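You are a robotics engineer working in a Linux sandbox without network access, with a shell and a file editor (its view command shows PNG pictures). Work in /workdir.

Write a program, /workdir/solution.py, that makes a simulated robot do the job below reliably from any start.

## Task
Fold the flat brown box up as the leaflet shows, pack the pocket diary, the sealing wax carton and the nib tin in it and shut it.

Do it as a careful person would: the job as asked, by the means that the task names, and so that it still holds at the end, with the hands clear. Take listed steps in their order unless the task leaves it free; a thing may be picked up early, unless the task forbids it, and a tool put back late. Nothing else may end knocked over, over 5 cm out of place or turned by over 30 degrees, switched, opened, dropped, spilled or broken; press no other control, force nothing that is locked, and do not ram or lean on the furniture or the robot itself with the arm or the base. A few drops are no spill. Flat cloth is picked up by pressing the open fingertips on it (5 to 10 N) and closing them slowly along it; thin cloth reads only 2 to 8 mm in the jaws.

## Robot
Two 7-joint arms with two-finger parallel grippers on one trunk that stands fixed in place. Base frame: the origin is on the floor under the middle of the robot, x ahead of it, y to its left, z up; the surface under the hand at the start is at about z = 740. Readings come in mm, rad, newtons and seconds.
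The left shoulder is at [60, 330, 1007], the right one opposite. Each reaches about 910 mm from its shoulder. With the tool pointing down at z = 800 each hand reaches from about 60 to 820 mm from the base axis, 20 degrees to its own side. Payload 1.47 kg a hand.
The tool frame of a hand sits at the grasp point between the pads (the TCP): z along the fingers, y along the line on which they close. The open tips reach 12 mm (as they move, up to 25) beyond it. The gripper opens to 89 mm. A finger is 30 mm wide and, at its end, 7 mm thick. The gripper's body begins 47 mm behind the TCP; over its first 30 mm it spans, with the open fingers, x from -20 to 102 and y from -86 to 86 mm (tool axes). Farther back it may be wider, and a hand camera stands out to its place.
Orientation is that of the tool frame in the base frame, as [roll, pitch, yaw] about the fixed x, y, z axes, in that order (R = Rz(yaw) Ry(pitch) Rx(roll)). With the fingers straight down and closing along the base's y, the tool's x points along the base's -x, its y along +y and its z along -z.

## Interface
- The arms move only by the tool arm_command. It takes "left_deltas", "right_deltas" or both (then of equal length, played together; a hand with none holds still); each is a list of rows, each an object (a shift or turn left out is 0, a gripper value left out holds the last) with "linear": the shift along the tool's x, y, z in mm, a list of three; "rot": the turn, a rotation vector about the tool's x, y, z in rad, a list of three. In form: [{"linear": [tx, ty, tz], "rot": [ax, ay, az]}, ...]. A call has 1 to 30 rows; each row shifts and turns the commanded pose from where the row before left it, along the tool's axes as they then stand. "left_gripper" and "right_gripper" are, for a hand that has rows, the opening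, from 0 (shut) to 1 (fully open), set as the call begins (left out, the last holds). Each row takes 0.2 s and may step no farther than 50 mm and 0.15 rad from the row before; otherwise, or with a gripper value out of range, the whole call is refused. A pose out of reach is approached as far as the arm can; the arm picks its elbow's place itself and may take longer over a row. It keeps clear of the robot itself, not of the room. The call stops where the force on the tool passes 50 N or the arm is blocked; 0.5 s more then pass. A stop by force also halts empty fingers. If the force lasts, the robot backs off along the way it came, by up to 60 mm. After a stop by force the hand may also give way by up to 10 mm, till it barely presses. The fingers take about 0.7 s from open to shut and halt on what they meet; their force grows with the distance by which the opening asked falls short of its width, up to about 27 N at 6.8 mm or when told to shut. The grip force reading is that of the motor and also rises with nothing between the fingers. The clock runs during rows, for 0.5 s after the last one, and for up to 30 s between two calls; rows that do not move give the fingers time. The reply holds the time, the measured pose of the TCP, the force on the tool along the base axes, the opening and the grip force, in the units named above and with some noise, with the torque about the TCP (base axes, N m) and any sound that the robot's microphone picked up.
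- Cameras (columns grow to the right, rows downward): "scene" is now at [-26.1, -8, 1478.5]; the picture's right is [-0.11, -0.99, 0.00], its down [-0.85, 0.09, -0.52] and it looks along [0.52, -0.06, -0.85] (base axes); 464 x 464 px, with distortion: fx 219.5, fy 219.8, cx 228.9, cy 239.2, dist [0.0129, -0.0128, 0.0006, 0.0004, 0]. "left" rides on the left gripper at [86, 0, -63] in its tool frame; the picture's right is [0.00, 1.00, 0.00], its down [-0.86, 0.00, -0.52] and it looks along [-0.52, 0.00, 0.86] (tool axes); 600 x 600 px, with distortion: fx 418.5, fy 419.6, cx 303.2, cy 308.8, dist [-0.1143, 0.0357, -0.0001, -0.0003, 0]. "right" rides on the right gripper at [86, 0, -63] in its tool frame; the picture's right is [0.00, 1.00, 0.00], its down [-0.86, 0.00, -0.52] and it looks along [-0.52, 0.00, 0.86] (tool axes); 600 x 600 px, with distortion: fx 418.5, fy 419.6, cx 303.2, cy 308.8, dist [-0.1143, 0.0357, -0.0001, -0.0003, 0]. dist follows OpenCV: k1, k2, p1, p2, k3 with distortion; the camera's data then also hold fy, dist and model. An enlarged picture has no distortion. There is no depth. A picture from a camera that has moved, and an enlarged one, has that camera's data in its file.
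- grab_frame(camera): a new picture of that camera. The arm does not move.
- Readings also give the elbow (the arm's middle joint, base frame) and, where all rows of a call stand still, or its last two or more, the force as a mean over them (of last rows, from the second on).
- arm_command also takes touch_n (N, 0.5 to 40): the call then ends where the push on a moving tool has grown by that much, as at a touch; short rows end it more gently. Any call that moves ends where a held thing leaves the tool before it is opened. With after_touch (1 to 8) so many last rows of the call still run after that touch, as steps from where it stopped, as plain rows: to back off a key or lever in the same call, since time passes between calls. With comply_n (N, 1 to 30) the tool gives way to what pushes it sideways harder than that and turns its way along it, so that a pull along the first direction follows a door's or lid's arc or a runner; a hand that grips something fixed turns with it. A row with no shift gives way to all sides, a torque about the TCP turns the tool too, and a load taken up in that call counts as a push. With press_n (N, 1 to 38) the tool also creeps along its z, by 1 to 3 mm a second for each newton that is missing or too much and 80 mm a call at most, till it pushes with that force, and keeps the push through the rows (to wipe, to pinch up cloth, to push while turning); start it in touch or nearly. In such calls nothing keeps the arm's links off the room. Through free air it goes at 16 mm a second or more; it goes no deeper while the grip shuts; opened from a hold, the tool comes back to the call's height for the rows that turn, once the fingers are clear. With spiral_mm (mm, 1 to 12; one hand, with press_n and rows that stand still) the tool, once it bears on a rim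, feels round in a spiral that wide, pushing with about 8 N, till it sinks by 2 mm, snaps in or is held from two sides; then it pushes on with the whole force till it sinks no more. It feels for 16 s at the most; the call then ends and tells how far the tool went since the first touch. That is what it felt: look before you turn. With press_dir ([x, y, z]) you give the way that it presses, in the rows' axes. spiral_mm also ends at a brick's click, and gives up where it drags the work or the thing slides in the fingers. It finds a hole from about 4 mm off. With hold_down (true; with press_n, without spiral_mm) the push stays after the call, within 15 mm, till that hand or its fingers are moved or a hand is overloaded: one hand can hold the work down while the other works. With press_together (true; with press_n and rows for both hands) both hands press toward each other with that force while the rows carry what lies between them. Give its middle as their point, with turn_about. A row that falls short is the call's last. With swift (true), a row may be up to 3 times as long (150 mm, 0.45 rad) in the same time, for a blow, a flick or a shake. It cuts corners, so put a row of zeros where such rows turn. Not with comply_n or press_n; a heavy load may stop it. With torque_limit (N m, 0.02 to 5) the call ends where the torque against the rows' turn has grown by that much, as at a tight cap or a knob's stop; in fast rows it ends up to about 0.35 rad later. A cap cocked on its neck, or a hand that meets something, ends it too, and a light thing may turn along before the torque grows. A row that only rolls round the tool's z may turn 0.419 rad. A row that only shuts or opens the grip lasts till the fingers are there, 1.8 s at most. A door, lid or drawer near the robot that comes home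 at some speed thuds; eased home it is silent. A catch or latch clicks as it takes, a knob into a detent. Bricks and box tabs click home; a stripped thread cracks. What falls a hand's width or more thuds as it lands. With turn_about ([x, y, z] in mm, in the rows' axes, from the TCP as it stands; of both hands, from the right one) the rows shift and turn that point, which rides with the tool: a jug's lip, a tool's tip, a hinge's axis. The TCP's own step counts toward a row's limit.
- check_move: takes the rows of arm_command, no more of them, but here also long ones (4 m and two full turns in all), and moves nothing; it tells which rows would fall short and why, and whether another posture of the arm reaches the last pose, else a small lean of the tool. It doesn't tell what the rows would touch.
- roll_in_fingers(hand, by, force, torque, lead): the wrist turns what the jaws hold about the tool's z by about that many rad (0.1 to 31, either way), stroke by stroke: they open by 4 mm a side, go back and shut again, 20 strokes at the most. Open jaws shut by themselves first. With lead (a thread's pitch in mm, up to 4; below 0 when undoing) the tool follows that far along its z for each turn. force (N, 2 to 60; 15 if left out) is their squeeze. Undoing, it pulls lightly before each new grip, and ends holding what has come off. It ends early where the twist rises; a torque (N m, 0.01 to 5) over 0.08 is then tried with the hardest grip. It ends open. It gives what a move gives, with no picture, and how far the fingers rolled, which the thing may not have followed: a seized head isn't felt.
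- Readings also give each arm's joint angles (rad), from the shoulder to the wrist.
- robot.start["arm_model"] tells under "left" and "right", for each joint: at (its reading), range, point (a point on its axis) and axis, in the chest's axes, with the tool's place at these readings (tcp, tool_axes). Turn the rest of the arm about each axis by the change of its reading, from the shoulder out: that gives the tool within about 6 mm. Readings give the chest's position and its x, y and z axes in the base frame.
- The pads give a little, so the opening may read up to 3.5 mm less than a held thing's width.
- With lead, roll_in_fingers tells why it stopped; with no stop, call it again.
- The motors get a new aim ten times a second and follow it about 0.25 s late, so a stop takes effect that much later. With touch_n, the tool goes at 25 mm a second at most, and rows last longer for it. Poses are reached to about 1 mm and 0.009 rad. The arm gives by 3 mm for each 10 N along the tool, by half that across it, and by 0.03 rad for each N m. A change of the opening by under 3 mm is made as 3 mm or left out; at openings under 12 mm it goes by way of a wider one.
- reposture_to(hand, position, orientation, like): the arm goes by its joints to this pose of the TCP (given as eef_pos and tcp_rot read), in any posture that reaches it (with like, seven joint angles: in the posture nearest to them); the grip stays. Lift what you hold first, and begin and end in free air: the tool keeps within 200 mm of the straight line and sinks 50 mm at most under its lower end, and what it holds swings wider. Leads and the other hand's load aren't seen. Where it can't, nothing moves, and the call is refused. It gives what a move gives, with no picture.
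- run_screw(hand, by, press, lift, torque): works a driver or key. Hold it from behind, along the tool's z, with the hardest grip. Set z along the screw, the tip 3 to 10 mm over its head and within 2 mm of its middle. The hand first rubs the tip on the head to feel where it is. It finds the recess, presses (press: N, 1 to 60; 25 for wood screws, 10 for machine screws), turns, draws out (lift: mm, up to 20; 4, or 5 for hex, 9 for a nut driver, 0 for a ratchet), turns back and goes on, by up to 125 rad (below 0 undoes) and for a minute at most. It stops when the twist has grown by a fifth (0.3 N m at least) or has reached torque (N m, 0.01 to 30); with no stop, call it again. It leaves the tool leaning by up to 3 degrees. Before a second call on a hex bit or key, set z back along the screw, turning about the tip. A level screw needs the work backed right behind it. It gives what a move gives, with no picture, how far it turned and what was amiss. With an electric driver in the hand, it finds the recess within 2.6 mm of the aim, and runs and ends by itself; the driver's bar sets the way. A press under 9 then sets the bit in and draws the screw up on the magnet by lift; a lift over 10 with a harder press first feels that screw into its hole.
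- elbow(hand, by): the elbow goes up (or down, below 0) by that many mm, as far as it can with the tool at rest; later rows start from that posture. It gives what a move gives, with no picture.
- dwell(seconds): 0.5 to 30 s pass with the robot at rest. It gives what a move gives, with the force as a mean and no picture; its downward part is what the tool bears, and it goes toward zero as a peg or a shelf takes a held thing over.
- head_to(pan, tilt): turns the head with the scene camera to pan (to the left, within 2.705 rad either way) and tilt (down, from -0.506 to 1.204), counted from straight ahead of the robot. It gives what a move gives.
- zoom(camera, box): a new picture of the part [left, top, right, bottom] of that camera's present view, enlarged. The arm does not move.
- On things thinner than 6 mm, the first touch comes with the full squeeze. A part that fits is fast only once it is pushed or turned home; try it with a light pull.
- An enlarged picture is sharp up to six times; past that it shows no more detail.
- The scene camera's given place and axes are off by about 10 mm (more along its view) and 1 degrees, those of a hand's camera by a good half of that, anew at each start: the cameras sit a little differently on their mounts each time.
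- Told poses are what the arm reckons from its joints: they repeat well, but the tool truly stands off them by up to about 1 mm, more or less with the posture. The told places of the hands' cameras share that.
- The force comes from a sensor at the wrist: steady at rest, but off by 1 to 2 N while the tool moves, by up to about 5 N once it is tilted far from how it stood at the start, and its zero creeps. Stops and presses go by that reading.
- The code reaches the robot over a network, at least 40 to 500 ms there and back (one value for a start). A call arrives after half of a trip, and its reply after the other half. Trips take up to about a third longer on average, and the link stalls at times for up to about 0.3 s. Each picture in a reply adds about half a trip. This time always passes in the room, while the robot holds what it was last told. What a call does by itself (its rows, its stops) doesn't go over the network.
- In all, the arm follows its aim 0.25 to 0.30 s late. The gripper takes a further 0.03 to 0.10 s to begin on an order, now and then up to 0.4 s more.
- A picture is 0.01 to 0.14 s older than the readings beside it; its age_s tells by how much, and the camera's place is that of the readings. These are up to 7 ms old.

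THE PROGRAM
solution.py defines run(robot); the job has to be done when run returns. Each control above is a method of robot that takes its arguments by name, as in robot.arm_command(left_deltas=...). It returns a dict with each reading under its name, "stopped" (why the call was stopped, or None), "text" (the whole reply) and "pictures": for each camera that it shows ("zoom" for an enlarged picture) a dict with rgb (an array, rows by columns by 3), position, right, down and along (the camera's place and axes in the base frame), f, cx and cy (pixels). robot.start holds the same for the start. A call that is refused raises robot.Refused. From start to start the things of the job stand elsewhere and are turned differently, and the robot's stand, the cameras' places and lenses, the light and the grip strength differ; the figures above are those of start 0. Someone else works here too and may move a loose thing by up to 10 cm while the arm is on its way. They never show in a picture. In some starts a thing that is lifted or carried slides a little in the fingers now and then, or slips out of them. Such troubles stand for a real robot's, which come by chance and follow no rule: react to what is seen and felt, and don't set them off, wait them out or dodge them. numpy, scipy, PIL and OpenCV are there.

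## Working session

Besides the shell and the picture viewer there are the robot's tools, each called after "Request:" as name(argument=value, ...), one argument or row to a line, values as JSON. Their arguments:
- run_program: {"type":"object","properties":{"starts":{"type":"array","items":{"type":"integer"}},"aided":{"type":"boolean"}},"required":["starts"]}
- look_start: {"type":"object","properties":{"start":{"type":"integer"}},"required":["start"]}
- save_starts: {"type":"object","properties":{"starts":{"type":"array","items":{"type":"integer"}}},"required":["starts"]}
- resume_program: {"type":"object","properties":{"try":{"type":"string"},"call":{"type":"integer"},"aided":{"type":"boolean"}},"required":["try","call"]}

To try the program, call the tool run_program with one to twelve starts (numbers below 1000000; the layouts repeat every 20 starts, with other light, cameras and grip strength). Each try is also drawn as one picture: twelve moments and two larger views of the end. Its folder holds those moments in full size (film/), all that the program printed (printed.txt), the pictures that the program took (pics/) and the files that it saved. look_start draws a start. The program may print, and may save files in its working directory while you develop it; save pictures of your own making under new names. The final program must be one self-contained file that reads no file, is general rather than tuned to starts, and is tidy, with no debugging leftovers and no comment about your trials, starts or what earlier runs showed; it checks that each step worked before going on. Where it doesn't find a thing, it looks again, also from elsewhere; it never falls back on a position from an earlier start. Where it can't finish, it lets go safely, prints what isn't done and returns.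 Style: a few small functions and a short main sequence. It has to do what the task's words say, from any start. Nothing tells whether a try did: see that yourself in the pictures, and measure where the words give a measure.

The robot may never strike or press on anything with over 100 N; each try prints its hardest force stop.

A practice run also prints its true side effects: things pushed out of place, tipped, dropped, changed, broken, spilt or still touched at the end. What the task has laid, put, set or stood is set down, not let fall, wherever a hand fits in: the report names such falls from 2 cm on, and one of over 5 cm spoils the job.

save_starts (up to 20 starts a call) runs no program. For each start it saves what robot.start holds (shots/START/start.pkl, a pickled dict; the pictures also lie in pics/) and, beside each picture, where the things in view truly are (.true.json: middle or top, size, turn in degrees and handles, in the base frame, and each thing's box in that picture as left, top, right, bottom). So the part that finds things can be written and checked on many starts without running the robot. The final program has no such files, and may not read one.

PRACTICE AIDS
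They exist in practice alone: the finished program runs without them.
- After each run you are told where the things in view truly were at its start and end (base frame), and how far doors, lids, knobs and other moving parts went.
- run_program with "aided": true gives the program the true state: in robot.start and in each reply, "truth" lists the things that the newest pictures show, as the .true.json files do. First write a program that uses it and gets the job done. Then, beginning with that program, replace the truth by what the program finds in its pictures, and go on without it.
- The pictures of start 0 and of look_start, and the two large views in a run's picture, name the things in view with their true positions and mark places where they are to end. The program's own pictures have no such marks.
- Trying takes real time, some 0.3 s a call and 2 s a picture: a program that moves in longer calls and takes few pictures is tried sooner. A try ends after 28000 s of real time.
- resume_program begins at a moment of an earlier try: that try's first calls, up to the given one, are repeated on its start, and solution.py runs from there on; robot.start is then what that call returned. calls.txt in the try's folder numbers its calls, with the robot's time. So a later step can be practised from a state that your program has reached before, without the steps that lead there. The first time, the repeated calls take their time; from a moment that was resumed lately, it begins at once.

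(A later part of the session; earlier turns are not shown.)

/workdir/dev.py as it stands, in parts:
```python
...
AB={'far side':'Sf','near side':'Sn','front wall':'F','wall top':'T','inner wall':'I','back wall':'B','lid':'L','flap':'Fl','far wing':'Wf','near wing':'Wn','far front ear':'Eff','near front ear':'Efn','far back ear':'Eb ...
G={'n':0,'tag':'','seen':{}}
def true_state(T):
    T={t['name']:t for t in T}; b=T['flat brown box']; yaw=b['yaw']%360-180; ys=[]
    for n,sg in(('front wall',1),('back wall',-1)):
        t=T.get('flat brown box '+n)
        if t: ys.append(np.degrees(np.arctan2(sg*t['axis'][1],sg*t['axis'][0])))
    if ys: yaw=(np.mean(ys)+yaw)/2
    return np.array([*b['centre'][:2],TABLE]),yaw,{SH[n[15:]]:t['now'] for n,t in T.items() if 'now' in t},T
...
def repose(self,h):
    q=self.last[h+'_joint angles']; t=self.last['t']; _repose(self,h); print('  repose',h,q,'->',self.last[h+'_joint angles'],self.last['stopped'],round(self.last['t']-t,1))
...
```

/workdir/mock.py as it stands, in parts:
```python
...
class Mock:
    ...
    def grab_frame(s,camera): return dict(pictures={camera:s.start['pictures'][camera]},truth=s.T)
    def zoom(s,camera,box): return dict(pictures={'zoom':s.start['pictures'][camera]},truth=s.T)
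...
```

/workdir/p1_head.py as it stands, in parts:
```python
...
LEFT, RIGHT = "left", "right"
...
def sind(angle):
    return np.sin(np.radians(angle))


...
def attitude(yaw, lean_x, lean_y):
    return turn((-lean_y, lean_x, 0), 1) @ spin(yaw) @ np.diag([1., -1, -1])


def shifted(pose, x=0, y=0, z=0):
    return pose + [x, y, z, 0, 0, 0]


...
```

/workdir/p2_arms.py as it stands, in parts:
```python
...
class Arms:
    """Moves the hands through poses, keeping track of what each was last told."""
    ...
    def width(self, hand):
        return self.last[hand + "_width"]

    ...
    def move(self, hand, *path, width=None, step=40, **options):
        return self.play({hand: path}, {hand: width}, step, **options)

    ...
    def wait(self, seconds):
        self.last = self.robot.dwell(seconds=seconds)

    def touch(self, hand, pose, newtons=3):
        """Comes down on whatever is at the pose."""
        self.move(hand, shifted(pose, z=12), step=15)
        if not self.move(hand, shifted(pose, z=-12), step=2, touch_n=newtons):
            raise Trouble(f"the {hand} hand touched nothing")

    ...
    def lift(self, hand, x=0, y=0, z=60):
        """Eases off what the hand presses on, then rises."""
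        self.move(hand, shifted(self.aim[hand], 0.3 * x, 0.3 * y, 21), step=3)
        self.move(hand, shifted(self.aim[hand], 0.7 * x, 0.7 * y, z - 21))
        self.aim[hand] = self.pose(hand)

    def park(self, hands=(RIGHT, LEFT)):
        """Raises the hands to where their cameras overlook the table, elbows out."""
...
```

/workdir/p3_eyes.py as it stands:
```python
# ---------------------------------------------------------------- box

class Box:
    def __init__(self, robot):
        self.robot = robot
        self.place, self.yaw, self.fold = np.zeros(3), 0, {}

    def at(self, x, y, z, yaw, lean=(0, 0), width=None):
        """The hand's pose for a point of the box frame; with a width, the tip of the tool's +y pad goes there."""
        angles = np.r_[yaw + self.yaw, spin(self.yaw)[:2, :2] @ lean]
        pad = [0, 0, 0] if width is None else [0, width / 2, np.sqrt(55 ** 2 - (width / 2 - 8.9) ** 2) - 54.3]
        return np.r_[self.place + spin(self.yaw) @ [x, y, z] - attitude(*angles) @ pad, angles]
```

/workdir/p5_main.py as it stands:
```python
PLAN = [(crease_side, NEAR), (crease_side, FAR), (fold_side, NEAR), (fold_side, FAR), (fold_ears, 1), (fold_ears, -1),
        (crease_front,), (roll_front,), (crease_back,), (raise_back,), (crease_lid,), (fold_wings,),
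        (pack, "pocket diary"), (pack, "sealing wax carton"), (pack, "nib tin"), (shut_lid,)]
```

Request:
run_program(
  starts=[0,2],
  aided=true,
)

```text
start 0: the program ran to its end; ended at 406 s after 198 calls; force stops 0; side effects: flat box front is still touched; flat box inner is still touched; flat box left side is still touched; picture: runs/036_start0/film.png
truly, at the start (base frame, mm): flat brown box middle [409.0, -195.0, 741.0], turned 173.0 degrees; pocket diary middle [463.0, 251.0, 752.0], turned -21.0 degrees; flat brown box inside top [409.0, -197.0, 743.0], turned 173.0 degrees; sealing wax carton middle [436.0, 181.0, 752.0], turned -21.0 degrees; nib tin middle [411.0, 117.0, 752.0], turned -21.0 degrees; order tray middle [437.0, 184.0, 745.0], turned -21.0 degrees; green cloth middle [673.0, 250.0, 761.0], its own corners [[708.0, 166.0, 763.0], [581.0, 206.0, 743.0], [641.0, 226.0, 783.0], [766.0, 237.0, 741.0]], 30% lying open; flat brown box left side middle [522.0, -210.0, 741.0], turned to 0.0 degrees (shut 90.0, open 0.0); flat brown box front wall middle [424.0, -78.0, 741.0], turned to -0.0 degrees (shut 90.0, open 0.0); flat brown box right side middle [297.0, -181.0, 741.0], turned to 0.0 degrees (shut 90.0, open 0.0); flat brown box back wall middle [394.0, -313.0, 741.0], turned to -0.0 degrees (shut 90.0, open 0.0); flat brown box wall top middle [428.0, -53.0, 741.0], turned to 0.0 degrees (shut 90.0, open 0.0); flat brown box left front ear middle [537.0, -90.0, 741.0], turned to -0.0 degrees (shut 90.0, open 0.0); flat brown box inner wall middle [431.0, -29.0, 741.0], turned to 0.0 degrees (shut 90.0, open 0.0); flat brown box left back ear middle [506.0, -326.0, 741.0], turned to 0.0 degrees (shut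 90.0, open 0.0); flat brown box right front ear middle [313.0, -62.0, 741.0], turned to -0.0 degrees (shut 90.0, open 0.0)
truly, at the end (base frame, mm): flat brown box middle [409.0, -177.0, 742.0], turned 176.0 degrees; pocket diary middle [463.0, 251.0, 752.0], turned -21.0 degrees; flat brown box inside top [409.0, -178.0, 743.0], turned 176.0 degrees; sealing wax carton middle [436.0, 181.0, 752.0], turned -21.0 degrees; nib tin middle [411.0, 117.0, 752.0], turned -21.0 degrees; flat brown box inner wall middle [415.0, -91.0, 766.0], turned to 88.7 degrees (shut 90.0, open 0.0); flat brown box front wall middle [415.0, -80.0, 763.0], turned to 89.1 degrees (shut 90.0, open 0.0); flat brown box wall top middle [415.0, -83.0, 785.0], turned to 78.2 degrees (shut 90.0, open 0.0); flat brown box left side middle [500.0, -183.0, 763.0], turned to 89.6 degrees (shut 90.0, open 0.0); flat brown box left back ear middle [470.0, -279.0, 763.0], turned to 79.5 degrees (shut 90.0, open 0.0); flat brown box left front ear middle [479.0, -88.0, 763.0], turned to 89.5 degrees (shut 90.0, open 0.0); flat brown box back wall middle [401.0, -295.0, 742.0], turned to 2.0 degrees (shut 90.0, open 0.0); flat brown box right side middle [317.0, -171.0, 763.0], turned to 88.2 degrees (shut 90.0, open 0.0); flat brown box right back ear middle [335.0, -269.0, 764.0], turned to 81.0 degrees (shut 90.0, open 0.0); flat brown box left lid wing middle [497.0, -417.0, 743.0], turned to 1.4 degrees (shut 90.0, open 0.0); flat brown box lid middle [394.0, -407.0, 743.0], turned to -2.1 degrees (shut 90.0, open 0.0)
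truly, parts that move: flat brown box left side turns from 90 (shut) to 0 (open) degrees: 0 at the start, 0 to 135.9 on the way, 89.6 at the end; flat brown box front wall turns from 90 (shut) to 0 (open) degrees: -0 at the start, -0 to 91 on the way, 89.1 at the end; flat brown box right side turns from 90 (shut) to 0 (open) degrees: 0 at the start, 0 to 134.2 on the way, 88.2 at the end; flat brown box back wall turns from 90 (shut) to 0 (open) degrees: -0 at the start, -0 to 17.2 on the way, 2 at the end; flat brown box wall top turns from 90 (shut) to 0 (open) degrees: 0 at the start, 0 to 95.4 on the way, 78.2 at the end; flat brown box left front ear turns from 90 (shut) to 0 (open) degrees: -0 at the start, -3.1 to 143.2 on the way, 89.5 at the end; flat brown box inner wall turns from 90 (shut) to 0 (open) degrees: 0 at the start, 0 to 88.7 on the way, 88.7 at the end; flat brown box left back ear turns from 90 (shut) to 0 (open) degrees: 0 at the start, -3 to 142.8 on the way, 79.5 at the end
0.6]w0.0
  crease_front:285 L[ -0.9 108.8   4.6]F[0.1 0.8 0.7]w0.0
  crease_front:285 L[ -0.  108.3   3.3]F[-5.6  6.6 20.5]w0.0
  take_side:272 R[ 92.  -34.1  21.4]F[-0.3 -0.1 -0.3]w50.0
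  take_side:273 R[ 91.9 -33.9  22.3]F[ 0.1 -0.3  2. ]w2.8
  crease_front:287 R[ 91.3  22.9 111.7]F[-1.  -1.9 -2.7]w2.8
  crease_front:289 R[ 92.1 -24.3  57.5]F[ 0.8 -1.4 -1.3]w2.8
  crease_front:290 L[ -0.9 108.9  14.6]F[-0.4  0.1 -0.5]w0.0 ERR[-0.8  0.7 -9.6  0.1  0.4 -0.3]
  crease_front:290 L[ -0.7 109.   53.6]F[ 0.3  0.3 -0.3]w0.0 ERR[-0.6  0.8 -9.7  0.3  0.2 -0.2]
  crease_front:291 R[ 91.7 -33.9  23. ]F[-0.1  0.8  1.8]w3.2
  leave_side:277 R[ 91.8 -34.3  22.1]F[-0.4 -0.  -0.5]w44.8
  leave_side:278 R[ 91.5 -35.1  92.1]F[ 0.1 -0.1 -0.4]w44.8
  park:155 R[155.7 -77.6 290.7]F[ 0.4 -0.4 -0.4]w0.0 L[115.3 241.4 279.6]F[-0.1  0.5 -0.8]w0.0
LOOK 6:crease_front t359 [ 409. -174.] -4.0 Ebf=80 Eff=80 Sf=78 F=18 Efn=80
  roll_front:298 R[ 91.5 -34.3  91.7]F[-0.2 -0.1 -0.4]w50.4
  take_side:272 R[ 90.9 -33.4  21.5]F[-0.3 -0.2 -0.7]w50.4
  take_side:273 R[ 91.4 -33.9  21.8]F[-0.6 -0.6 -0.1]w2.8
LOOK 7:roll_front:in t368 [ 409. -174.] -4.0 Ebf=80 Eff=80 Sf=89 F=18 Ebn=81 Efn=80 Sn=75
  roll_front:301 L[ -0.1 209.9  82.2]F[-0.3  0.1 -0.7]w0.0
  roll_front:302 L[ -0.3 209.6  11.8]F[-0.3  0.2 -0.6]w0.0
  roll_front:303 L[  0.2 111.1  74.3]F[-0.3  3.1  3.4]w0.0
  roll_front:304 L[ 0.2 60.3 45.6]F[-0.4  2.6  4.7]w0.0 ERR[ 0.3  1.3  3.6 -0.1 -0.1  0.1]
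  roll_front:307 L[ 0.1 66.2 46.8]F[0.6 0.  3.2]w14.0
  roll_front:307 L[ 0.5 70.2 47.7]F[ 1.  -0.6  3.2]w24.4
  roll_front:307 L[ 0.2 75.9 48.7]F[0.2 0.  2.9]w34.4 ERR[ 0.2  0.3  3.1 -0.   0.1 -0.1]
  roll_front:307 L[-0.2 80.1 48.8]F[ 0.5 -0.8  3.3]w44.8 ERR[-0.2 -0.6  3.1  0.  -0.1  0.3]
  roll_front:307 L[-0.3 85.5 48.1]F[-0.4 -0.7  3.4]w54.0
  roll_front:309 L[-0.  82.5 36.8]F[ 0.4 -1.7  6.5]w54.8 ERR[-0.2 -2.5  5.2 -0.3 -0.1  0.6]
  roll_front:309 L[ 0.2 77.2 36.2]F[ 0.6 -4.4 11.8]w48.0 ERR[-0.2 -5.8  9.3 -0.5 -0.1  1.3]
  roll_front:309 L[ 0.5 77.8 36.8]F[-3.4  3.3 22.4]w40.8 ERR[ 0.2 -4.2 14.  -0.5 -0.   1.2]
  roll_front:309 L[ 0.  83.4 15. ]F[-0.8 -1.2  1.7]w34.4
  roll_front:309 L[ 0.  83.4 15. ]F[-0.8 -1.2  1.7]w34.4
  roll_front:309 L[-0.  82.8  8.5]F[ 1.4 -0.4 -0.7]w33.6
  roll_front:309 L[-0.3 83.7  6.9]F[ 1.7 -0.9 -0.1]w31.2
  roll_front:310 L[-0.2 86.   5.9]F[0.2 4.7 0.6]w19.6
TROUBLE the rolled front wall is 19.6 mm thick
LOOK 7:roll_front:in t404 [ 409. -177.] -4.0 Ebf=80 Eff=90 Sf=90 F=89 I=88 Ebn=81 Efn=90 Sn=88 T=78

start 2: the program ran to its end; ended at 365 s after 196 calls; force stops 0; side effects: flat box left side is still touched; picture: runs/036_start2/film.png
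truly, at the start (base frame, mm): flat brown box middle [596.0, -212.0, 741.0], turned 148.0 degrees; pocket diary middle [644.0, 119.0, 752.0], turned -116.0 degrees; flat brown box inside top [595.0, -213.0, 743.0], turned 148.0 degrees; sealing wax carton middle [576.0, 152.0, 752.0], turned -116.0 degrees; nib tin middle [514.0, 182.0, 752.0], turned -116.0 degrees; flat brown box right back ear middle [438.0, -253.0, 741.0], turned to 0.0 degrees (shut 90.0, open 0.0); flat brown box right lid wing middle [385.0, -357.0, 741.0], turned to 0.0 degrees (shut 90.0, open 0.0); flat brown box right side middle [500.0, -153.0, 741.0], turned to 0.0 degrees (shut 90.0, open 0.0); flat brown box back wall middle [534.0, -313.0, 741.0], turned to -0.0 degrees (shut 90.0, open 0.0); flat brown box lid middle [475.0, -409.0, 741.0], turned to 0.0 degrees (shut 90.0, open 0.0); flat brown box right front ear middle [563.0, -50.0, 741.0], turned to -0.0 degrees (shut 90.0, open 0.0); order tray middle [579.0, 151.0, 745.0], turned -116.0 degrees; flat brown box left back ear middle [631.0, -371.0, 741.0], turned to 0.0 degrees (shut 90.0, open 0.0); flat brown box lid flap middle [418.0, -501.0, 741.0], turned to 0.0 degrees (shut 90.0, open 0.0); flat brown box left lid wing middle [562.0, -466.0, 741.0], turned to 0.0 degrees (shut 90.0, open 0.0); flat brown box front wall middle [658.0, -111.0, 741.0], turned to -0.0 degrees (shut 90.0, open 0.0)
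truly, at the end (base frame, mm): flat brown box middle [562.0, -182.0, 742.0], turned 158.0 degrees; pocket diary middle [644.0, 119.0, 752.0], turned -116.0 degrees; flat brown box inside top [561.0, -183.0, 743.0], turned 158.0 degrees; sealing wax carton middle [576.0, 152.0, 752.0], turned -116.0 degrees; nib tin middle [514.0, 182.0, 752.0], turned -116.0 degrees; flat brown box front wall middle [607.0, -72.0, 742.0], turned to 0.8 degrees (shut 90.0, open 0.0); flat brown box left side middle [647.0, -216.0, 763.0], turned to 89.6 degrees (shut 90.0, open 0.0); flat brown box left back ear middle [588.0, -298.0, 763.0], turned to 78.9 degrees (shut 90.0, open 0.0); flat brown box wall top middle [616.0, -49.0, 743.0], turned to 11.8 degrees (shut 90.0, open 0.0); flat brown box right front ear middle [533.0, -64.0, 769.0], turned to 80.9 degrees (shut 90.0, open 0.0); flat brown box inner wall middle [625.0, -27.0, 749.0], turned to 1.3 degrees (shut 90.0, open 0.0); flat brown box left front ear middle [693.0, -105.0, 763.0], turned to -1.0 degrees (shut 90.0, open 0.0); flat brown box back wall middle [517.0, -291.0, 742.0], turned to 1.0 degrees (shut 90.0, open 0.0); flat brown box right side middle [472.0, -145.0, 762.0], turned to 74.3 degrees (shut 90.0, open 0.0); flat brown box right back ear middle [457.0, -244.0, 769.0], turned to 80.5 degrees (shut 90.0, open 0.0); flat brown box left lid wing middle [570.0, -438.0, 743.0], turned to 1.4 degrees (shut 90.0, open 0.0)
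truly, parts that move: flat brown box right back ear turns from 90 (shut) to 0 (open) degrees: 0 at the start, -1.3 to 145.3 on the way, 80.5 at the end; flat brown box right lid wing turns from 90 (shut) to 0 (open) degrees: 0 at the start, 0 to 1.6 on the way, 1.4 at the end; flat brown box right side turns from 90 (shut) to 0 (open) degrees: 0 at the start, 0 to 134.6 on the way, 74.3 at the end; flat brown box back wall turns from 90 (shut) to 0 (open) degrees: -0 at the start, -0 to 15.4 on the way, 1 at the end; flat brown box lid turns from 90 (shut) to 0 (open) degrees: 0 at the start, -1.2 to 0 on the way, -1.2 at the end; flat brown box right front ear turns from 90 (shut) to 0 (open) degrees: -0 at the start, -0.9 to 144.6 on the way, 80.9 at the end; flat brown box left back ear turns from 90 (shut) to 0 (open) degrees: 0 at the start, -3.6 to 142.7 on the way, 78.9 at the end; flat brown box lid flap turns from 90 (shut) to 0 (open) degrees: 0 at the start, 0 to 0 on the way, 0 at the end
:285 L[  1.4 109.6  15.4]F[-0.1 -0.1  0.5]w0.0
  crease_front:285 L[  1.8 109.6   2.8]F[-0.3  0.3  1.4]w0.0
  crease_front:285 L[  3.2 109.3   1.7]F[-7.5  2.4 18.3]w0.0
  take_side:272 R[ 90.6 -33.4  22.4]F[-0.2  0.3  0.3]w49.7
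  take_side:273 R[ 92.2 -33.8  23.5]F[2.8 1.  1.2]w2.8
  crease_front:287 R[ 97.1  13.  117.7]F[  5.6 -16.7   7.7]w3.5 ERR[  1.  -12.    4.8   0.3  -0.4   0.7]
  crease_front:289 R[ 91.2 -25.5  57.5]F[ 2.7 -1.  -5.7]w3.1
  crease_front:290 L[  1.1 110.   13.1]F[-0.2  0.1  0.4]w0.0 ERR[-1.7  1.4 -9.5  0.2  0.1 -0.4]
  crease_front:290 L[  1.4 109.6  50.7]F[-0.8  0.   0.3]w0.0 ERR[ -1.6   0.9 -10.9   0.3   0.1  -0.4]
  crease_front:291 R[ 91.2 -31.9  27.7]F[0.4 2.7 7.9]w2.8 ERR[0.9 3.  5.7 0.5 0.1 0.2]
  leave_side:277 R[ 91.  -32.1  27.4]F[-0.   0.3  0.9]w44.8 ERR[0.6 2.9 5.4 0.4 0.2 0.1]
  leave_side:278 R[ 90.6 -34.3  92.8]F[ 0.4 -0.   0.4]w44.8
  park:155 R[ 26.2 -73.6 290.9]F[-0.2  0.6  0.3]w0.0 L[-115.8  213.8  281.1]F[-0.5  0.3  0.5]w0.0
  repose left [-0.375, 0.482, 1.175, 1.484, -0.443, 1.47, 0.803] -> [-0.422, 0.552, 1.281, 1.478, -0.527, 1.499, 0.855] None 1.0
LOOK 6:crease_front t329 [ 563. -182.] -22.1 Ebf=79 Sf=77 Ebn=80 Efn=81 Sn=74 T=12
  roll_front:298 R[ 90.3 -34.7  91.9]F[-0.2  0.6  0.4]w50.0
  take_side:272 R[ 90.9 -34.8  21.7]F[-0.2  0.3  0.6]w50.0
  take_side:273 R[ 90.5 -34.6  21.6]F[-0.1  0.2  0.7]w2.8
LOOK 7:roll_front:in t336 [ 562. -182.] -22.1 Ebf=79 Sf=90 Ebn=80 Efn=81 Sn=74 T=12
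  roll_front:301 L[ -0.1 208.1  81.8]F[-0.4  0.1  0.7]w0.0
  roll_front:302 L[  0.4 208.3  11.5]F[-0.4 -0.2  0.7]w0.0
  roll_front:303 L[ -0.4 110.6  72.2]F[-0.6  0.3  0.8]w0.0
  roll_front:304 L[-0.3 60.1 41.6]F[-0.2  0.2  0.9]w0.0
  roll_front:307 L[-0.6 66.2 44.1]F[-0.1  0.2  0.8]w14.0
  roll_front:307 L[ 0.1 71.  44.6]F[-0.8 -0.1  0.3]w24.1
  roll_front:307 L[-0.8 75.8 45.3]F[-0.4 -0.2  0.9]w33.9
  roll_front:307 L[-0.4 81.1 45.3]F[-0.9 -0.1  0.7]w44.1
  roll_front:307 L[-0.1 86.4 45.2]F[-0.6  0.1  0.6]w53.9
  roll_front:309 L[-0.2 85.4 31.8]F[-0.4  0.1  0.8]w53.9
  roll_front:309 L[-0.2 82.9 26.6]F[-0.2  0.   1.1]w45.8
  roll_front:309 L[ 0.1 83.3 22.2]F[-0.3 -0.   0.6]w38.1
  roll_front:309 L[ 0.2 84.8 13.4]F[-0.7 -0.3  0.9]w34.6
  roll_front:309 L[-0.7 84.3  7.9]F[-0.5  0.4  1.1]w31.8
  roll_front:309 L[-0.  85.6  5.7]F[-0.4 -0.1  0.6]w28.7
  roll_front:310 L[-0.1 85.6  5.7]F[-0.4 -0.2  0.7]w0.0
TROUBLE the rolled front wall is 0.0 mm thick
LOOK 7:roll_front:in t364 [ 562. -182.] -22.1 Ebf=79 Sf=90 Ebn=80 Efn=81 Sn=74 T=12
```

```bash
cd /workdir; for s in 0 2; do grep -E "LOOK|TROUBLE|repose" runs/036_start$s/printed.txt | cut -c1-200; done
```

```text
  repose right [1.445, -0.497, -0.852, 2.084, -0.372, 1.412, -2.423] -> [-1.094, 0.517, 1.566, 1.66, -0.52, 1.489, 0.513] None 5.6
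  repose left [1.587, -0.473, -1.203, 2.147, -0.471, 1.216, -2.543] -> [-0.426, 0.56, 1.293, 1.478, -0.541, 1.503, 0.859] None 4.9
LOOK start t12 [ 409. -195.] -7.2
LOOK slide t30 [ 407. -180.] -5.1
LOOK slide t48 [ 405. -173.] -4.8
LOOK calib t52 [ 405. -173.] -4.8
LOOK calib t60 [ 405. -173.] -4.8
  repose right [-1.035, 0.311, 1.361, 1.67, -0.311, 1.419, 0.363] -> [-1.098, 0.517, 1.566, 1.662, -0.515, 1.487, 0.51] None 1.3
LOOK 0:crease_side t106 [ 405. -174.] -4.3
LOOK 1:crease_side t149 [ 406. -173.] -4.0 B=3 Sf=17
  repose left [-0.377, 0.508, 1.19, 1.473, -0.464, 1.484, 0.813] -> [-0.426, 0.557, 1.288, 1.478, -0.532, 1.501, 0.857] None 2.0
LOOK 2:fold_side t186 [ 408. -173.] -3.7 Sf=17
  repose right [-1.112, 0.4, 1.497, 1.688, -0.407, 1.429, 0.436] -> [-1.093, 0.515, 1.564, 1.658, -0.518, 1.492, 0.513] None 1.1
LOOK 3:fold_side t224 [ 407. -173.] -4.0 Sf=78
  repose left [-0.305, 0.415, 1.04, 1.494, -0.358, 1.431, 0.744] -> [-0.424, 0.557, 1.288, 1.478, -0.538, 1.501, 0.857] None 1.4
LOOK 4:fold_ears t270 [ 408. -172.] -4.0 Eff=80 Sf=76 Efn=81
  repose right [-0.347, 0.094, 0.515, 1.689, -0.049, 1.367, 0.18] -> [-1.094, 0.518, 1.566, 1.66, -0.518, 1.492, 0.515] None 2.2
LOOK 5:fold_ears t320 [ 409. -173.] -3.7 Ebf=80 Eff=80 Sf=76 Efn=81
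LOOK 6:crease_front t359 [ 409. -174.] -4.0 Ebf=80 Eff=80 Sf=78 F=18 Efn=80
LOOK 7:roll_front:in t368 [ 409. -174.] -4.0 Ebf=80 Eff=80 Sf=89 F=18 Ebn=81 Efn=80 Sn=75
TROUBLE the rolled front wall is 19.6 mm thick
LOOK 7:roll_front:in t404 [ 409. -177.] -4.0 Ebf=80 Eff=90 Sf=90 F=89 I=88 Ebn=81 Efn=90 Sn=88 T=78
  repose right [1.337, -0.679, -0.796, 2.231, -0.469, 1.44, -2.41] -> [-1.103, 0.517, 1.569, 1.665, -0.517, 1.484, 0.511] None 5.3
  repose left [1.061, -0.358, -0.38, 2.077, -0.131, 1.403, -2.416] -> [-0.433, 0.557, 1.295, 1.482, -0.534, 1.497, 0.855] None 4.5
LOOK start t12 [ 596. -212.] -31.7
LOOK slide t28 [ 563. -182.] -25.8
LOOK slide t42 [ 559. -180.] -24.9
LOOK calib t45 [ 559. -180.] -24.9
LOOK calib t51 [ 559. -180.] -24.9
  repose right [-1.073, 0.384, 1.447, 1.667, -0.382, 1.436, 0.419] -> [-1.093, 0.511, 1.559, 1.658, -0.511, 1.489, 0.511] None 1.0
LOOK 0:crease_side t95 [ 560. -180.] -24.9 Sn=10
  repose left [-0.379, 0.492, 1.18, 1.48, -0.45, 1.471, 0.801] -> [-0.415, 0.548, 1.271, 1.477, -0.518, 1.499, 0.843] None 1.7
LOOK 1:crease_side t137 [ 561. -180.] -24.1 Sf=18 Sn=16
LOOK 2:fold_side t170 [ 563. -181.] -23.0 Sf=18 Sn=76
LOOK 3:fold_side t204 [ 563. -182.] -23.0 Sf=77 Sn=76
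  repose left [-1.208, 0.274, 1.881, 1.878, -0.26, 1.363, 0.737] -> [-0.431, 0.56, 1.299, 1.48, -0.541, 1.506, 0.86] None 2.5
LOOK 4:fold_ears t249 [ 564. -182.] -23.0 Sf=77 Efn=82 Sn=71
  repose right [-1.066, 0.293, 1.379, 1.682, -0.288, 1.403, 0.353] -> [-1.091, 0.51, 1.555, 1.656, -0.511, 1.491, 0.511] None 1.3
LOOK 5:fold_ears t291 [ 564. -182.] -22.7 Ebf=79 Sf=75 Ebn=81 Efn=81 Sn=74
  repose left [-0.375, 0.482, 1.175, 1.484, -0.443, 1.47, 0.803] -> [-0.422, 0.552, 1.281, 1.478, -0.527, 1.499, 0.855] None 1.0
LOOK 6:crease_front t329 [ 563. -182.] -22.1 Ebf=79 Sf=77 Ebn=80 Efn=81 Sn=74 T=12
LOOK 7:roll_front:in t336 [ 562. -182.] -22.1 Ebf=79 Sf=90 Ebn=80 Efn=81 Sn=74 T=12
TROUBLE the rolled front wall is 0.0 mm thick
LOOK 7:roll_front:in t364 [ 562. -182.] -22.1 Ebf=79 Sf=90 Ebn=80 Efn=81 Sn=74 T=12
```

```bash
cd /workdir; grep -E "slide_blank" runs/036_start2/printed.txt | head -8| cut -c1-160; echo; cut -c1-200 runs/026_start0/printed.txt | sed -E 's/R\[[^w]*w[0-9.]*g[0-9]*s[0-9]*//; s/Ebf=[0-9]* //; s/Ebn=[0-9]* //' | tail -24; cut -c1-200 runs/027_start0/printed.txt | sed -E 's/Ebf=[0-9]* //; s/Ebn=[0-9]* //'; grep -n "roll_front:309" runs/036_start0/printed.txt | head -1; tail -22 runs/036_start0/calls.txt
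```

```text
  slide_blank:202 R[ -0.6 -40.7  67.2]F[-0.3  0.1  0.5]w70.0
  slide_blank:203 R[  0.  -41.    8.8]F[-0.   0.2  0.3]w70.0
  slide_blank:203 R[ -0.1 -40.7  -2.4]F[-0.1 -0.4  1.3]w70.0
  slide_blank:205 R[  0.  -40.2  -2.7]F[-0.3  0.3  5.3]w70.3
  slide_blank:207 R[-65.6 -27.2  -3. ]F[ 2.  -0.4  6.6]w70.7
  slide_blank:208 R[-67.3 -28.   15.8]F[-0.1  0.2  0.1]w70.0
  slide_blank:208 R[-66.5 -28.1  54. ]F[-0.   0.2  0.4]w70.0 ERR[-1.2 -0.3 -3.  -0.1  0.3 -0.2]
  slide_blank:202 R[ -1.2 -39.1  66.5]F[-0.   0.1  0.2]w70.0

up L[  0.  109.6  72.3]F[ 0.2  1.5 -0.5]w0.0g22s19  box[ 0.1 -1.   2. ] y176 t0 Eff=89 Efn=88 F=85 I=6 Sf=90 Sn=74 T=7
92,70 L[ 0.6 93.6 70. ]F[-1.   4.3  0.7]w0.0g22s20  box[ 0.3 -3.   2. ] y176 t0 Eff=91 Efn=93 F=91 I=11 Sf=90 Sn=74 T=14
83,64 L[ 0.5 84.2 65.2]F[-0.8  4.7  2. ]w0.0g22s20  box[ 0.3 -3.   1. ] y176 t0 Eff=98 Efn=96 F=91 I=13 Sf=90 Sn=75 T=28
74,61 L[ 1.1 76.8 61.5]F[-0.7  6.3  2.5]w0.0g22s21  box[ 0.3 -4.   2. ] y176 t0 Eff=109 Efn=101 F=92 I=12 Sf=90 Sn=76 T=41
66,54 L[ 1.5 67.5 56.1]F[-0.7  4.5  3.6]w0.0g22s22  box[ 0.3 -4.   2. ] y176 t0 Eff=109 Efn=108 F=92 I=11 Sf=90 Sn=80 T=60
60,45 L[ 1.7 60.6 48.7]F[-0.3  3.7  4.7]w0.0g22s22  box[ 0.3 -4.   1. ] y176 t0 Eff=109 Efn=112 F=92 I=12 Sf=90 Sn=86 T=76
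59,42 L[ 0.7 58.6 45.4]F[-0.3  2.1  3.6]w0.0g22s22  box[ 0.3 -3.   2. ] y176 t0 Eff=102 Efn=111 F=91 I=11 Sf=90 Sn=89 T=82
w14 L[ 0.7 64.7 46.6]F[-0.3  0.4  2.6]w14.0g0s21  box[-0.9 -1.1  1. ] y176 t0 Eff=90 Efn=109 F=91 I=10 Sf=90 Sn=89 T=83
w24 L[ 0.8 68.7 47.7]F[ 0.5 -0.3  3.4]w24.0g0s21  box[ 0.1 -1.   1. ] y176 t0 Eff=90 Efn=108 F=90 I=9 Sf=90 Sn=89 T=84
w34 L[ 0.6 73.4 48.5]F[ 0.2 -0.3  3.3]w34.0g0s21  box[ 0.1 -1.   2. ] y176 t0 Eff=90 Efn=107 F=90 I=9 Sf=90 Sn=89 T=85
w44 L[ 0.3 79.  48.8]F[ 1.5 -0.9  2.3]w44.0g0s21  box[ 0.1 -1.   2. ] y176 t0 Eff=90 Efn=106 F=89 I=9 Sf=90 Sn=89 T=86
w54 L[ 0.7 84.3 47.8]F[ 0.4 -1.   2.2]w54.4g0s20  box[ 0.1 -1.   2. ] y176 t0 Eff=90 Efn=105 F=89 I=9 Sf=90 Sn=90 T=87
mid L[ 0.7 84.3 47.8]F[ 0.4 -1.   2.2]w54.4g0s20  box[ 0.1 -1.   1. ] y176 t0 Eff=90 Efn=105 F=89 I=9 Sf=90 Sn=90 T=87
58,34 L[ 1.2 82.7 36.3]F[ 0.8 -0.6  5.5]w54.8g2s22  box[ 0.1 -1.   1. ] y175 t0 Eff=90 Efn=107 F=91 I=10 Sf=90 Sn=92 T=90
60,28 L[ 1.2 77.6 35.3]F[ 0.1 -2.6  9.8]w47.2g3s22  box[0. 0. 1.] y175 t0 Eff=90 Efn=106 F=90 I=13 Sf=90 Sn=92 T=89
63,23 L[ 1.1 77.5 35.1]F[-3.1  2.3 17.9]w39.6g8s22  box[0. 0. 1.] y175 t0 Eff=90 Efn=105 F=90 I=20 Sf=90 Sn=92 T=86
(left the tool) 2
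68,18 L[ 0.7 82.6 20.3]F[ 0.5 -0.4  2.9]w30.4g2s22  box[0. 0. 1.] y175 t0 Eff=90 Efn=92 F=90 I=41 Sf=90 Sn=90 T=97
74,14 L[ 1.  85.7 18.3]F[-0.8  2.1  6.7]w22.8g5s22  box[ 0.1 -1.   2. ] y175 t0 Eff=90 Efn=90 F=90 I=55 Sf=90 Sn=90 T=98
81,12 L[ 0.8 87.2 17.9]F[-0.  -1.1  6.7]w20.8g13s22  box[ 0.1 -1.   2. ] y175 t0 Eff=90 Efn=90 F=89 I=60 Sf=90 Sn=90 T=97
88,11 L[ 0.6 89.1 18. ]F[-0.8 -3.   7.3]w20.0g24s22  box[0. 0. 1.] y175 t0 Eff=90 Efn=90 F=88 I=62 Sf=90 Sn=90 T=96
pinch L[ 0.6 89.2 18. ]F[-0.6 -2.6  7.9]w20.0g25s22  box[0. 0. 2.] y175 t0 Eff=90 Efn=90 F=88 I=63 Sf=90 Sn=90 T=95
SHORT left [ 0.6 -5.6  7.4 -0.  -0.2  1.1] [0.374, 0.667, 0.579, 1.794, -0.473, 0.806, 1.098] every row is in reach
open L[ 1.1 88.5 19. ]F[-0.2 -2.1  1.4]w30.8g1s22  box[0. 0. 1.] y175 t0 Eff=90 Efn=89 F=88 I=54 Sf=90 Sn=89 T=93
s L[ 0.5 88.5 18.8]F[-0.5 -2.1  1.5]w30.8g1s22 box[0. 0. 1.] y175 t0 Eff=90 Efn=89 F=88 I=54 Sf=90 Sn=89 T=93
66,14 L[-0.8 89.5  7.4]F[-0.5 -0.9  1.4]w36.4g1s22 box[0. 0. 1.] y175 t0 Eff=90 Efn=90 F=88 I=59 Sf=90 Sn=90 T=95
67,8 L[-1.  88.3  3.5]F[-1.5 -0.8  5.4]w33.6g1s22 box[-0.1  1.   1. ] y175 t0 Eff=90 Efn=90 F=88 I=60 Sf=90 Sn=90 T=95
70,6 L[-0.8 87.4  3.7]F[-1.3 -2.9  6.1]w30.4g2s22 box[-0.1  1.   1. ] y175 t0 Eff=90 Efn=90 F=88 I=60 Sf=90 Sn=90 T=95
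pinch L[ 0.8 92.5  3.9]F[-2.5  4.2 10.6]w9.2g27s22 box[ 1.1 -0.9  2. ] y175 t0 Eff=90 Efn=90 F=90 I=109 Sf=90 Sn=88 T=71
76,6 L[ 0.9 90.5  3.9]F[-3.4  9.3 12.1]w9.2g27s22 box[ 2.3 -2.8  2. ] y175 t0 Eff=90 Efn=90 F=91 I=109 Sf=90 Sn=88 T=72
pinch L[ 0.9 90.5  3.9]F[-3.4  9.3 12.1]w9.2g27s22 box[ 2.3 -2.8  1. ] y175 t0 Eff=90 Efn=90 F=91 I=109 Sf=90 Sn=88 T=72
open L[ -1.  101.    3.4]F[-1.3  0.1  3.6]w30.4g0s22 box[0. 0. 1.] y175 t0 Eff=90 Efn=90 F=90 I=102 Sf=90 Sn=88 T=77
151:  roll_front:309 L[-0.  82.5 36.8]F[ 0.4 -1.7  6.5]w54.8 ERR[-0.2 -2.5  5.2 -0.3 -0.1  0.6]
177 369.4 s grab_frame
178 369.9 s grab_frame
179 372.9 s arm_command
180 374.9 s arm_command
181 378.6 s arm_command
182 384.3 s arm_command
183 385.9 s arm_command
184 386.9 s arm_command
185 388.6 s arm_command
186 389.6 s arm_command
187 391.2 s arm_command
188 392.9 s arm_command
189 394.4 s arm_command
190 395.6 s arm_command
191 397.6 s arm_command
192 398.6 s arm_command
193 401.4 s arm_command
194 402.6 s arm_command
195 404.5 s arm_command
196 404.8 s zoom
197 405.3 s grab_frame
198 405.7 s grab_frame
```

```bash
cd /workdir; cat > mx <<'E'
#!/bin/bash
# experiment build: harness + exp.py (defines body(arms,box))
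cd /workdir; cat p1_head.py p2_arms.py p3_eyes.py p4_steps.py p5_main.py dev.py exp.py > solution.py; cat >> solution.py <<'F'
def st(tag=''):
    box=G['box']; sp=G['scene']; d=box.place+[0,-40,30]-sp['position']; z=d@sp['along']
    u,v=sp['cx']+sp['f']*(d@sp['right'])/z,sp['cy']+sp['f']*(d@sp['down'])/z; w=230*sp['f']/z
    p,y,f,T=true_state(box.robot.zoom(camera='scene',box=[int(u-w),int(v-w),int(u+w),int(v+w)])['truth'])
    print('ST',tag,p[:2],f'{y:.1f} tilt',T['flat brown box']['tilt'],*[f'{AB[k]}={v:.0f}' for k,v in sorted(f.items()) if abs(v)>2.5]); return p,y,f
def run(robot):
    arms=G['arms']=Arms(robot); box=G['box']=Box(robot); box.fold={k:0 for k in AB}
    q=robot.grab_frame(camera='scene'); G['scene']=q['pictures']['scene']
    box.place,box.yaw,f,T=true_state(q['truth']); box.fold.update(f); G['seen'].update(T)
    body(arms,box)
F
python3 -c "import solution"
E
chmod +x mx; cat > exp.py <<'E'
def body(arms,box):
    arms.repose(RIGHT); arms.repose(LEFT); arms.park()
    def trial(w,n,lean,yaw,d,rot,step):
        box.place,box.yaw,_=st('before'); p0,y0=box.place.copy(),box.yaw
        z={0:0,70:-5.5}[w]+3+16*sind(abs(lean[0]))
        s=box.at(0,-40,z,yaw,lean)
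        arms.move(RIGHT,shifted(s,z=40),width=w); arms.touch(RIGHT,s)
        dn=lambda:(-attitude(*arms.aim[RIGHT][3:])[2]).tolist()
        arms.move(RIGHT,*[arms.aim[RIGHT]]*3,press_n=n,press_dir=dn())
        e=arms.aim[RIGHT]+[*d,0,rot,0,0]
        arms.move(RIGHT,e,step=step,press_n=n,press_dir=dn())
        arms.lift(RIGHT,z=40); p,y,_=st('after'); print('RESULT',w,n,lean,d,rot,step,'->',p[:2]-p0[:2],round(y-y0,1))
    trial(70,15,(0,0),0,(40,0),0,6)
    trial(70,15,(0,0),0,(-40,0),0,20)
    trial(70,3,(0,0),0,(40,0),0,6)
    trial(70,15,(0,0),0,(0,0),15,6)
    trial(70,10,(-20,0),0,(-40,0),0,6)
    trial(0,10,(0,0),0,(40,0),0,6)
    trial(0,10,(-20,0),0,(-40,0),0,6)
E
./mx
```

```text
(no output)
```

Request:
run_program(
  starts=[0],
  aided=true,
)

```text
start 0: the program ran to its end; ended at 111 s after 72 calls; force stops 0; side effects: none; picture: runs/037_start0/film.png
truly, at the start (base frame, mm): flat brown box middle [409.0, -195.0, 741.0], turned 173.0 degrees; pocket diary middle [463.0, 251.0, 752.0], turned -21.0 degrees; flat brown box inside top [409.0, -197.0, 743.0], turned 173.0 degrees; sealing wax carton middle [436.0, 181.0, 752.0], turned -21.0 degrees; nib tin middle [411.0, 117.0, 752.0], turned -21.0 degrees; order tray middle [437.0, 184.0, 745.0], turned -21.0 degrees; green cloth middle [673.0, 250.0, 761.0], its own corners [[708.0, 166.0, 763.0], [581.0, 206.0, 743.0], [641.0, 226.0, 783.0], [766.0, 237.0, 741.0]], 30% lying open; flat brown box left side middle [522.0, -210.0, 741.0], turned to 0.0 degrees (shut 90.0, open 0.0); flat brown box front wall middle [424.0, -78.0, 741.0], turned to -0.0 degrees (shut 90.0, open 0.0); flat brown box right side middle [297.0, -181.0, 741.0], turned to 0.0 degrees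 (shut 90.0, open 0.0); flat brown box back wall middle [394.0, -313.0, 741.0], turned to -0.0 degrees (shut 90.0, open 0.0); flat brown box wall top middle [428.0, -53.0, 741.0], turned to 0.0 degrees (shut 90.0, open 0.0); flat brown box left front ear middle [537.0, -90.0, 741.0], turned to -0.0 degrees (shut 90.0, open 0.0); flat brown box inner wall middle [431.0, -29.0, 741.0], turned to 0.0 degrees (shut 90.0, open 0.0); flat brown box left back ear middle [506.0, -326.0, 741.0], turned to 0.0 degrees (shut 90.0, open 0.0); flat brown box right front ear middle [313.0, -62.0, 741.0], turned to -0.0 degrees (shut 90.0, open 0.0)
truly, at the end (base frame, mm): flat brown box middle [389.0, -184.0, 741.0], turned 173.0 degrees; pocket diary middle [463.0, 251.0, 752.0], turned -21.0 degrees; flat brown box inside top [388.0, -185.0, 743.0], turned 173.0 degrees; sealing wax carton middle [436.0, 181.0, 752.0], turned -21.0 degrees; nib tin middle [411.0, 117.0, 752.0], turned -21.0 degrees; flat brown box back wall middle [374.0, -301.0, 741.0], turned to 0.0 degrees (shut 90.0, open 0.0); flat brown box right side middle [276.0, -169.0, 742.0], turned to 0.1 degrees (shut 90.0, open 0.0); flat brown box right back ear middle [262.0, -286.0, 742.0], turned to 0.1 degrees (shut 90.0, open 0.0); flat brown box left side middle [501.0, -198.0, 742.0], turned to 0.1 degrees (shut 90.0, open 0.0); flat brown box left back ear middle [486.0, -315.0, 742.0], turned to 0.1 degrees (shut 90.0, open 0.0); flat brown box front wall middle [404.0, -66.0, 742.0], turned to 0.0 degrees (shut 90.0, open 0.0); flat brown box wall top middle [407.0, -42.0, 742.0], turned to -0.0 degrees (shut 90.0, open 0.0); flat brown box right front ear middle [292.0, -50.0, 742.0], turned to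 0.0 degrees (shut 90.0, open 0.0); flat brown box lid middle [359.0, -413.0, 741.0], turned to -0.0 degrees (shut 90.0, open 0.0); flat brown box left front ear middle [516.0, -79.0, 742.0], turned to 0.0 degrees (shut 90.0, open 0.0); flat brown box inner wall middle [410.0, -17.0, 742.0], turned to -0.0 degrees (shut 90.0, open 0.0)
truly, parts that move: flat brown box left side turns from 90 (shut) to 0 (open) degrees: 0 at the start, 0 to 0.1 on the way, 0.1 at the end; flat brown box front wall turns from 90 (shut) to 0 (open) degrees: -0 at the start, -0 to 0.1 on the way, 0 at the end; flat brown box right side turns from 90 (shut) to 0 (open) degrees: 0 at the start, 0 to 0.1 on the way, 0.1 at the end; flat brown box back wall turns from 90 (shut) to 0 (open) degrees: -0 at the start, -0 to -0 on the way, 0 at the end; flat brown box wall top turns from 90 (shut) to 0 (open) degrees: 0 at the start, 0 to 0 on the way, -0 at the end; flat brown box left front ear turns from 90 (shut) to 0 (open) degrees: -0 at the start, -0 to -0 on the way, 0 at the end; flat brown box inner wall turns from 90 (shut) to 0 (open) degrees: 0 at the start, 0 to 0 on the way, -0 at the end; flat brown box left back ear turns from 90 (shut) to 0 (open) degrees: 0 at the start, 0 to 0.1 on the way, 0.1 at the end
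.2  17.5]F[ 0.  -0.3 -0.3]w69.6
  trial:546 R[ 40.  -35.2  36.7]F[ 0.2 -0.2 -0.2]w69.6
ST after [ 427. -189.] -8.0 tilt 0
RESULT 70 3 (0, 0) (40, 0) 0 6 -> [23.  0.] -0.8
ST before [ 427. -189.] -8.0 tilt 0
  trial:541 R[ -0.6 -39.8  36.9]F[ 0.  -0.1  0.1]w69.6
  trial:541 R[ -0.9 -40.2   9.4]F[-0.2 -0.1  0.1]w69.6
  trial:541 R[ -0.6 -39.7  -2.7]F[-0.2 -0.   0.5]w69.6
  trial:543 R[ -0.4 -39.1  -4. ]F[-5.1 -0.7 14.8]w72.0
  trial:545 R[  2.6 -39.4  -4.2]F[ 0.8 -0.4 11.5]w71.6
  trial:546 R[  2.7 -39.9  17. ]F[ 0.  -0.2 -0.3]w69.6
  trial:546 R[  2.7 -39.9  17. ]F[ 0.  -0.2 -0.3]w69.6
  trial:546 R[  2.8 -39.   35.6]F[ 0.1 -0.1 -0.4]w69.6
ST after [ 426. -189.] -8.0 tilt 0
RESULT 70 15 (0, 0) (0, 0) 15 6 -> [-1.  0.] 0.0
ST before [ 426. -189.] -8.0 tilt 0
  trial:541 R[  0.1 -40.3  43.2]F[-0.1 -0.2  0.1]w69.6
  trial:541 R[  0.4 -40.5  15.1]F[-0.2 -0.   0. ]w69.6
  trial:541 R[ -0.4 -40.5   2.8]F[-0.1 -0.4  0.6]w69.6
  trial:543 R[ -0.2 -39.9   1.8]F[-2.6 -0.4 10.1]w70.8
  trial:545 R[-35.4 -44.2   2. ]F[ 4.3  0.2 10.1]w70.8
  trial:545 R[-35.4 -44.2   2. ]F[ 4.3  0.2 10.1]w70.8
  trial:546 R[-40.1 -46.   19.3]F[-0.3 -0.1  0. ]w69.6 ERR[-4.9 -1.1 -3.7  0.5  0.4  0.3]
  trial:546 R[-40.1 -45.5  38.1]F[-0.6 -0.1  0.1]w69.6 ERR[-4.8 -0.6 -3.9  0.5  0.5  0.3]
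ST after [ 387. -186.] -7.2 tilt 0
RESULT 70 10 (-20, 0) (-40, 0) 0 6 -> [-39.   3.] 0.8
ST before [ 387. -186.] -7.2 tilt 0
  trial:541 R[  0.2 -40.1  43.1]F[ 0.2 -0.2 -0.1]w0.0
  trial:541 R[  0.2 -40.5  15.5]F[0.  0.  0.1]w0.0
  trial:541 R[  0.6 -40.3   2.5]F[0.2 0.  0.4]w0.0
  trial:543 R[  0.5 -40.4   2.3]F[-3.3 -2.  10.8]w0.0
  trial:545 R[ 39.3 -33.6   2.7]F[-3.  -0.2  6.3]w0.0
  trial:546 R[ 40.1 -35.   20.2]F[-0.1 -0.1 -0.2]w0.0 ERR[ 0.7 -1.5 -3.5 -0.1 -0.2  0. ]
  trial:546 R[ 39.8 -35.1  39.4]F[ 0.2 -0.3 -0.2]w0.0 ERR[ 0.4 -1.5 -3.3 -0.1 -0.2  0. ]
ST after [ 421. -185.] -8.3 tilt 0
RESULT 0 10 (0, 0) (40, 0) 0 6 -> [34.  1.] -1.1
ST before [ 421. -185.] -8.3 tilt 0
  trial:541 R[ -0.5 -39.6  48.6]F[-0.5  0.   0. ]w0.0
  trial:541 R[  0.5 -39.6  20.6]F[-0.2 -0.2  0.2]w0.0
  trial:541 R[  0.3 -40.    7.9]F[-0.3 -0.3  0.2]w0.0
  trial:543 R[  0.7 -39.6   7.6]F[-0.7 -1.3  7.6]w0.0
  trial:545 R[-34.4 -44.2   7.6]F[ 4.1  0.3 10.8]w0.0
  trial:546 R[-39.6 -44.9  23.6]F[-0.4 -0.2  0. ]w0.0 ERR[-5.3  0.  -5.  -0.   0.6 -0.1]
  trial:546 R[-39.6 -44.8  42.7]F[-0.3  0.2 -0.3]w0.0 ERR[-5.3  0.1 -4.9 -0.   0.6 -0.1]
ST after [ 389. -184.] -7.2 tilt 0
RESULT 0 10 (-20, 0) (-40, 0) 0 6 -> [-32.   1.] 1.1
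```

```bash
cd /workdir; grep -E "RESULT|trial:" runs/037_start0/printed.txt | grep -B3 RESULT | grep -vE "^--|F\[ ?-?0\.[0-9]* +-?0\.[0-9]* +-?0\.[0-9]* ?\]" | cut -c1-130
```

```text
RESULT 70 15 (0, 0) (40, 0) 0 6 -> [38.  2.] -0.5
RESULT 70 15 (0, 0) (-40, 0) 0 20 -> [-43.   4.] 0.5
  trial:545 R[ 39.4 -35.4  -3. ]F[-1.7 -0.5  3.3]w70.0
RESULT 70 3 (0, 0) (40, 0) 0 6 -> [23.  0.] -0.8
RESULT 70 15 (0, 0) (0, 0) 15 6 -> [-1.  0.] 0.0
  trial:545 R[-35.4 -44.2   2. ]F[ 4.3  0.2 10.1]w70.8
RESULT 70 10 (-20, 0) (-40, 0) 0 6 -> [-39.   3.] 0.8
  trial:545 R[ 39.3 -33.6   2.7]F[-3.  -0.2  6.3]w0.0
RESULT 0 10 (0, 0) (40, 0) 0 6 -> [34.  1.] -1.1
  trial:545 R[-34.4 -44.2   7.6]F[ 4.1  0.3 10.8]w0.0
RESULT 0 10 (-20, 0) (-40, 0) 0 6 -> [-32.   1.] 1.1
```

```bash
cd /workdir; cat > exp.py <<'E'
def body(arms,box):
    st('stalled'); p=arms.aim[LEFT].copy()
    arms.wait(3); print('w',arms.width(LEFT))
    for l in (3,6,9,12,0):
        arms.move(LEFT,p+[0,0,0,0,0,l]); st(f'lean{l}')
    print(arms.last['text'])
E
./mx
```

```text
(no output)
```

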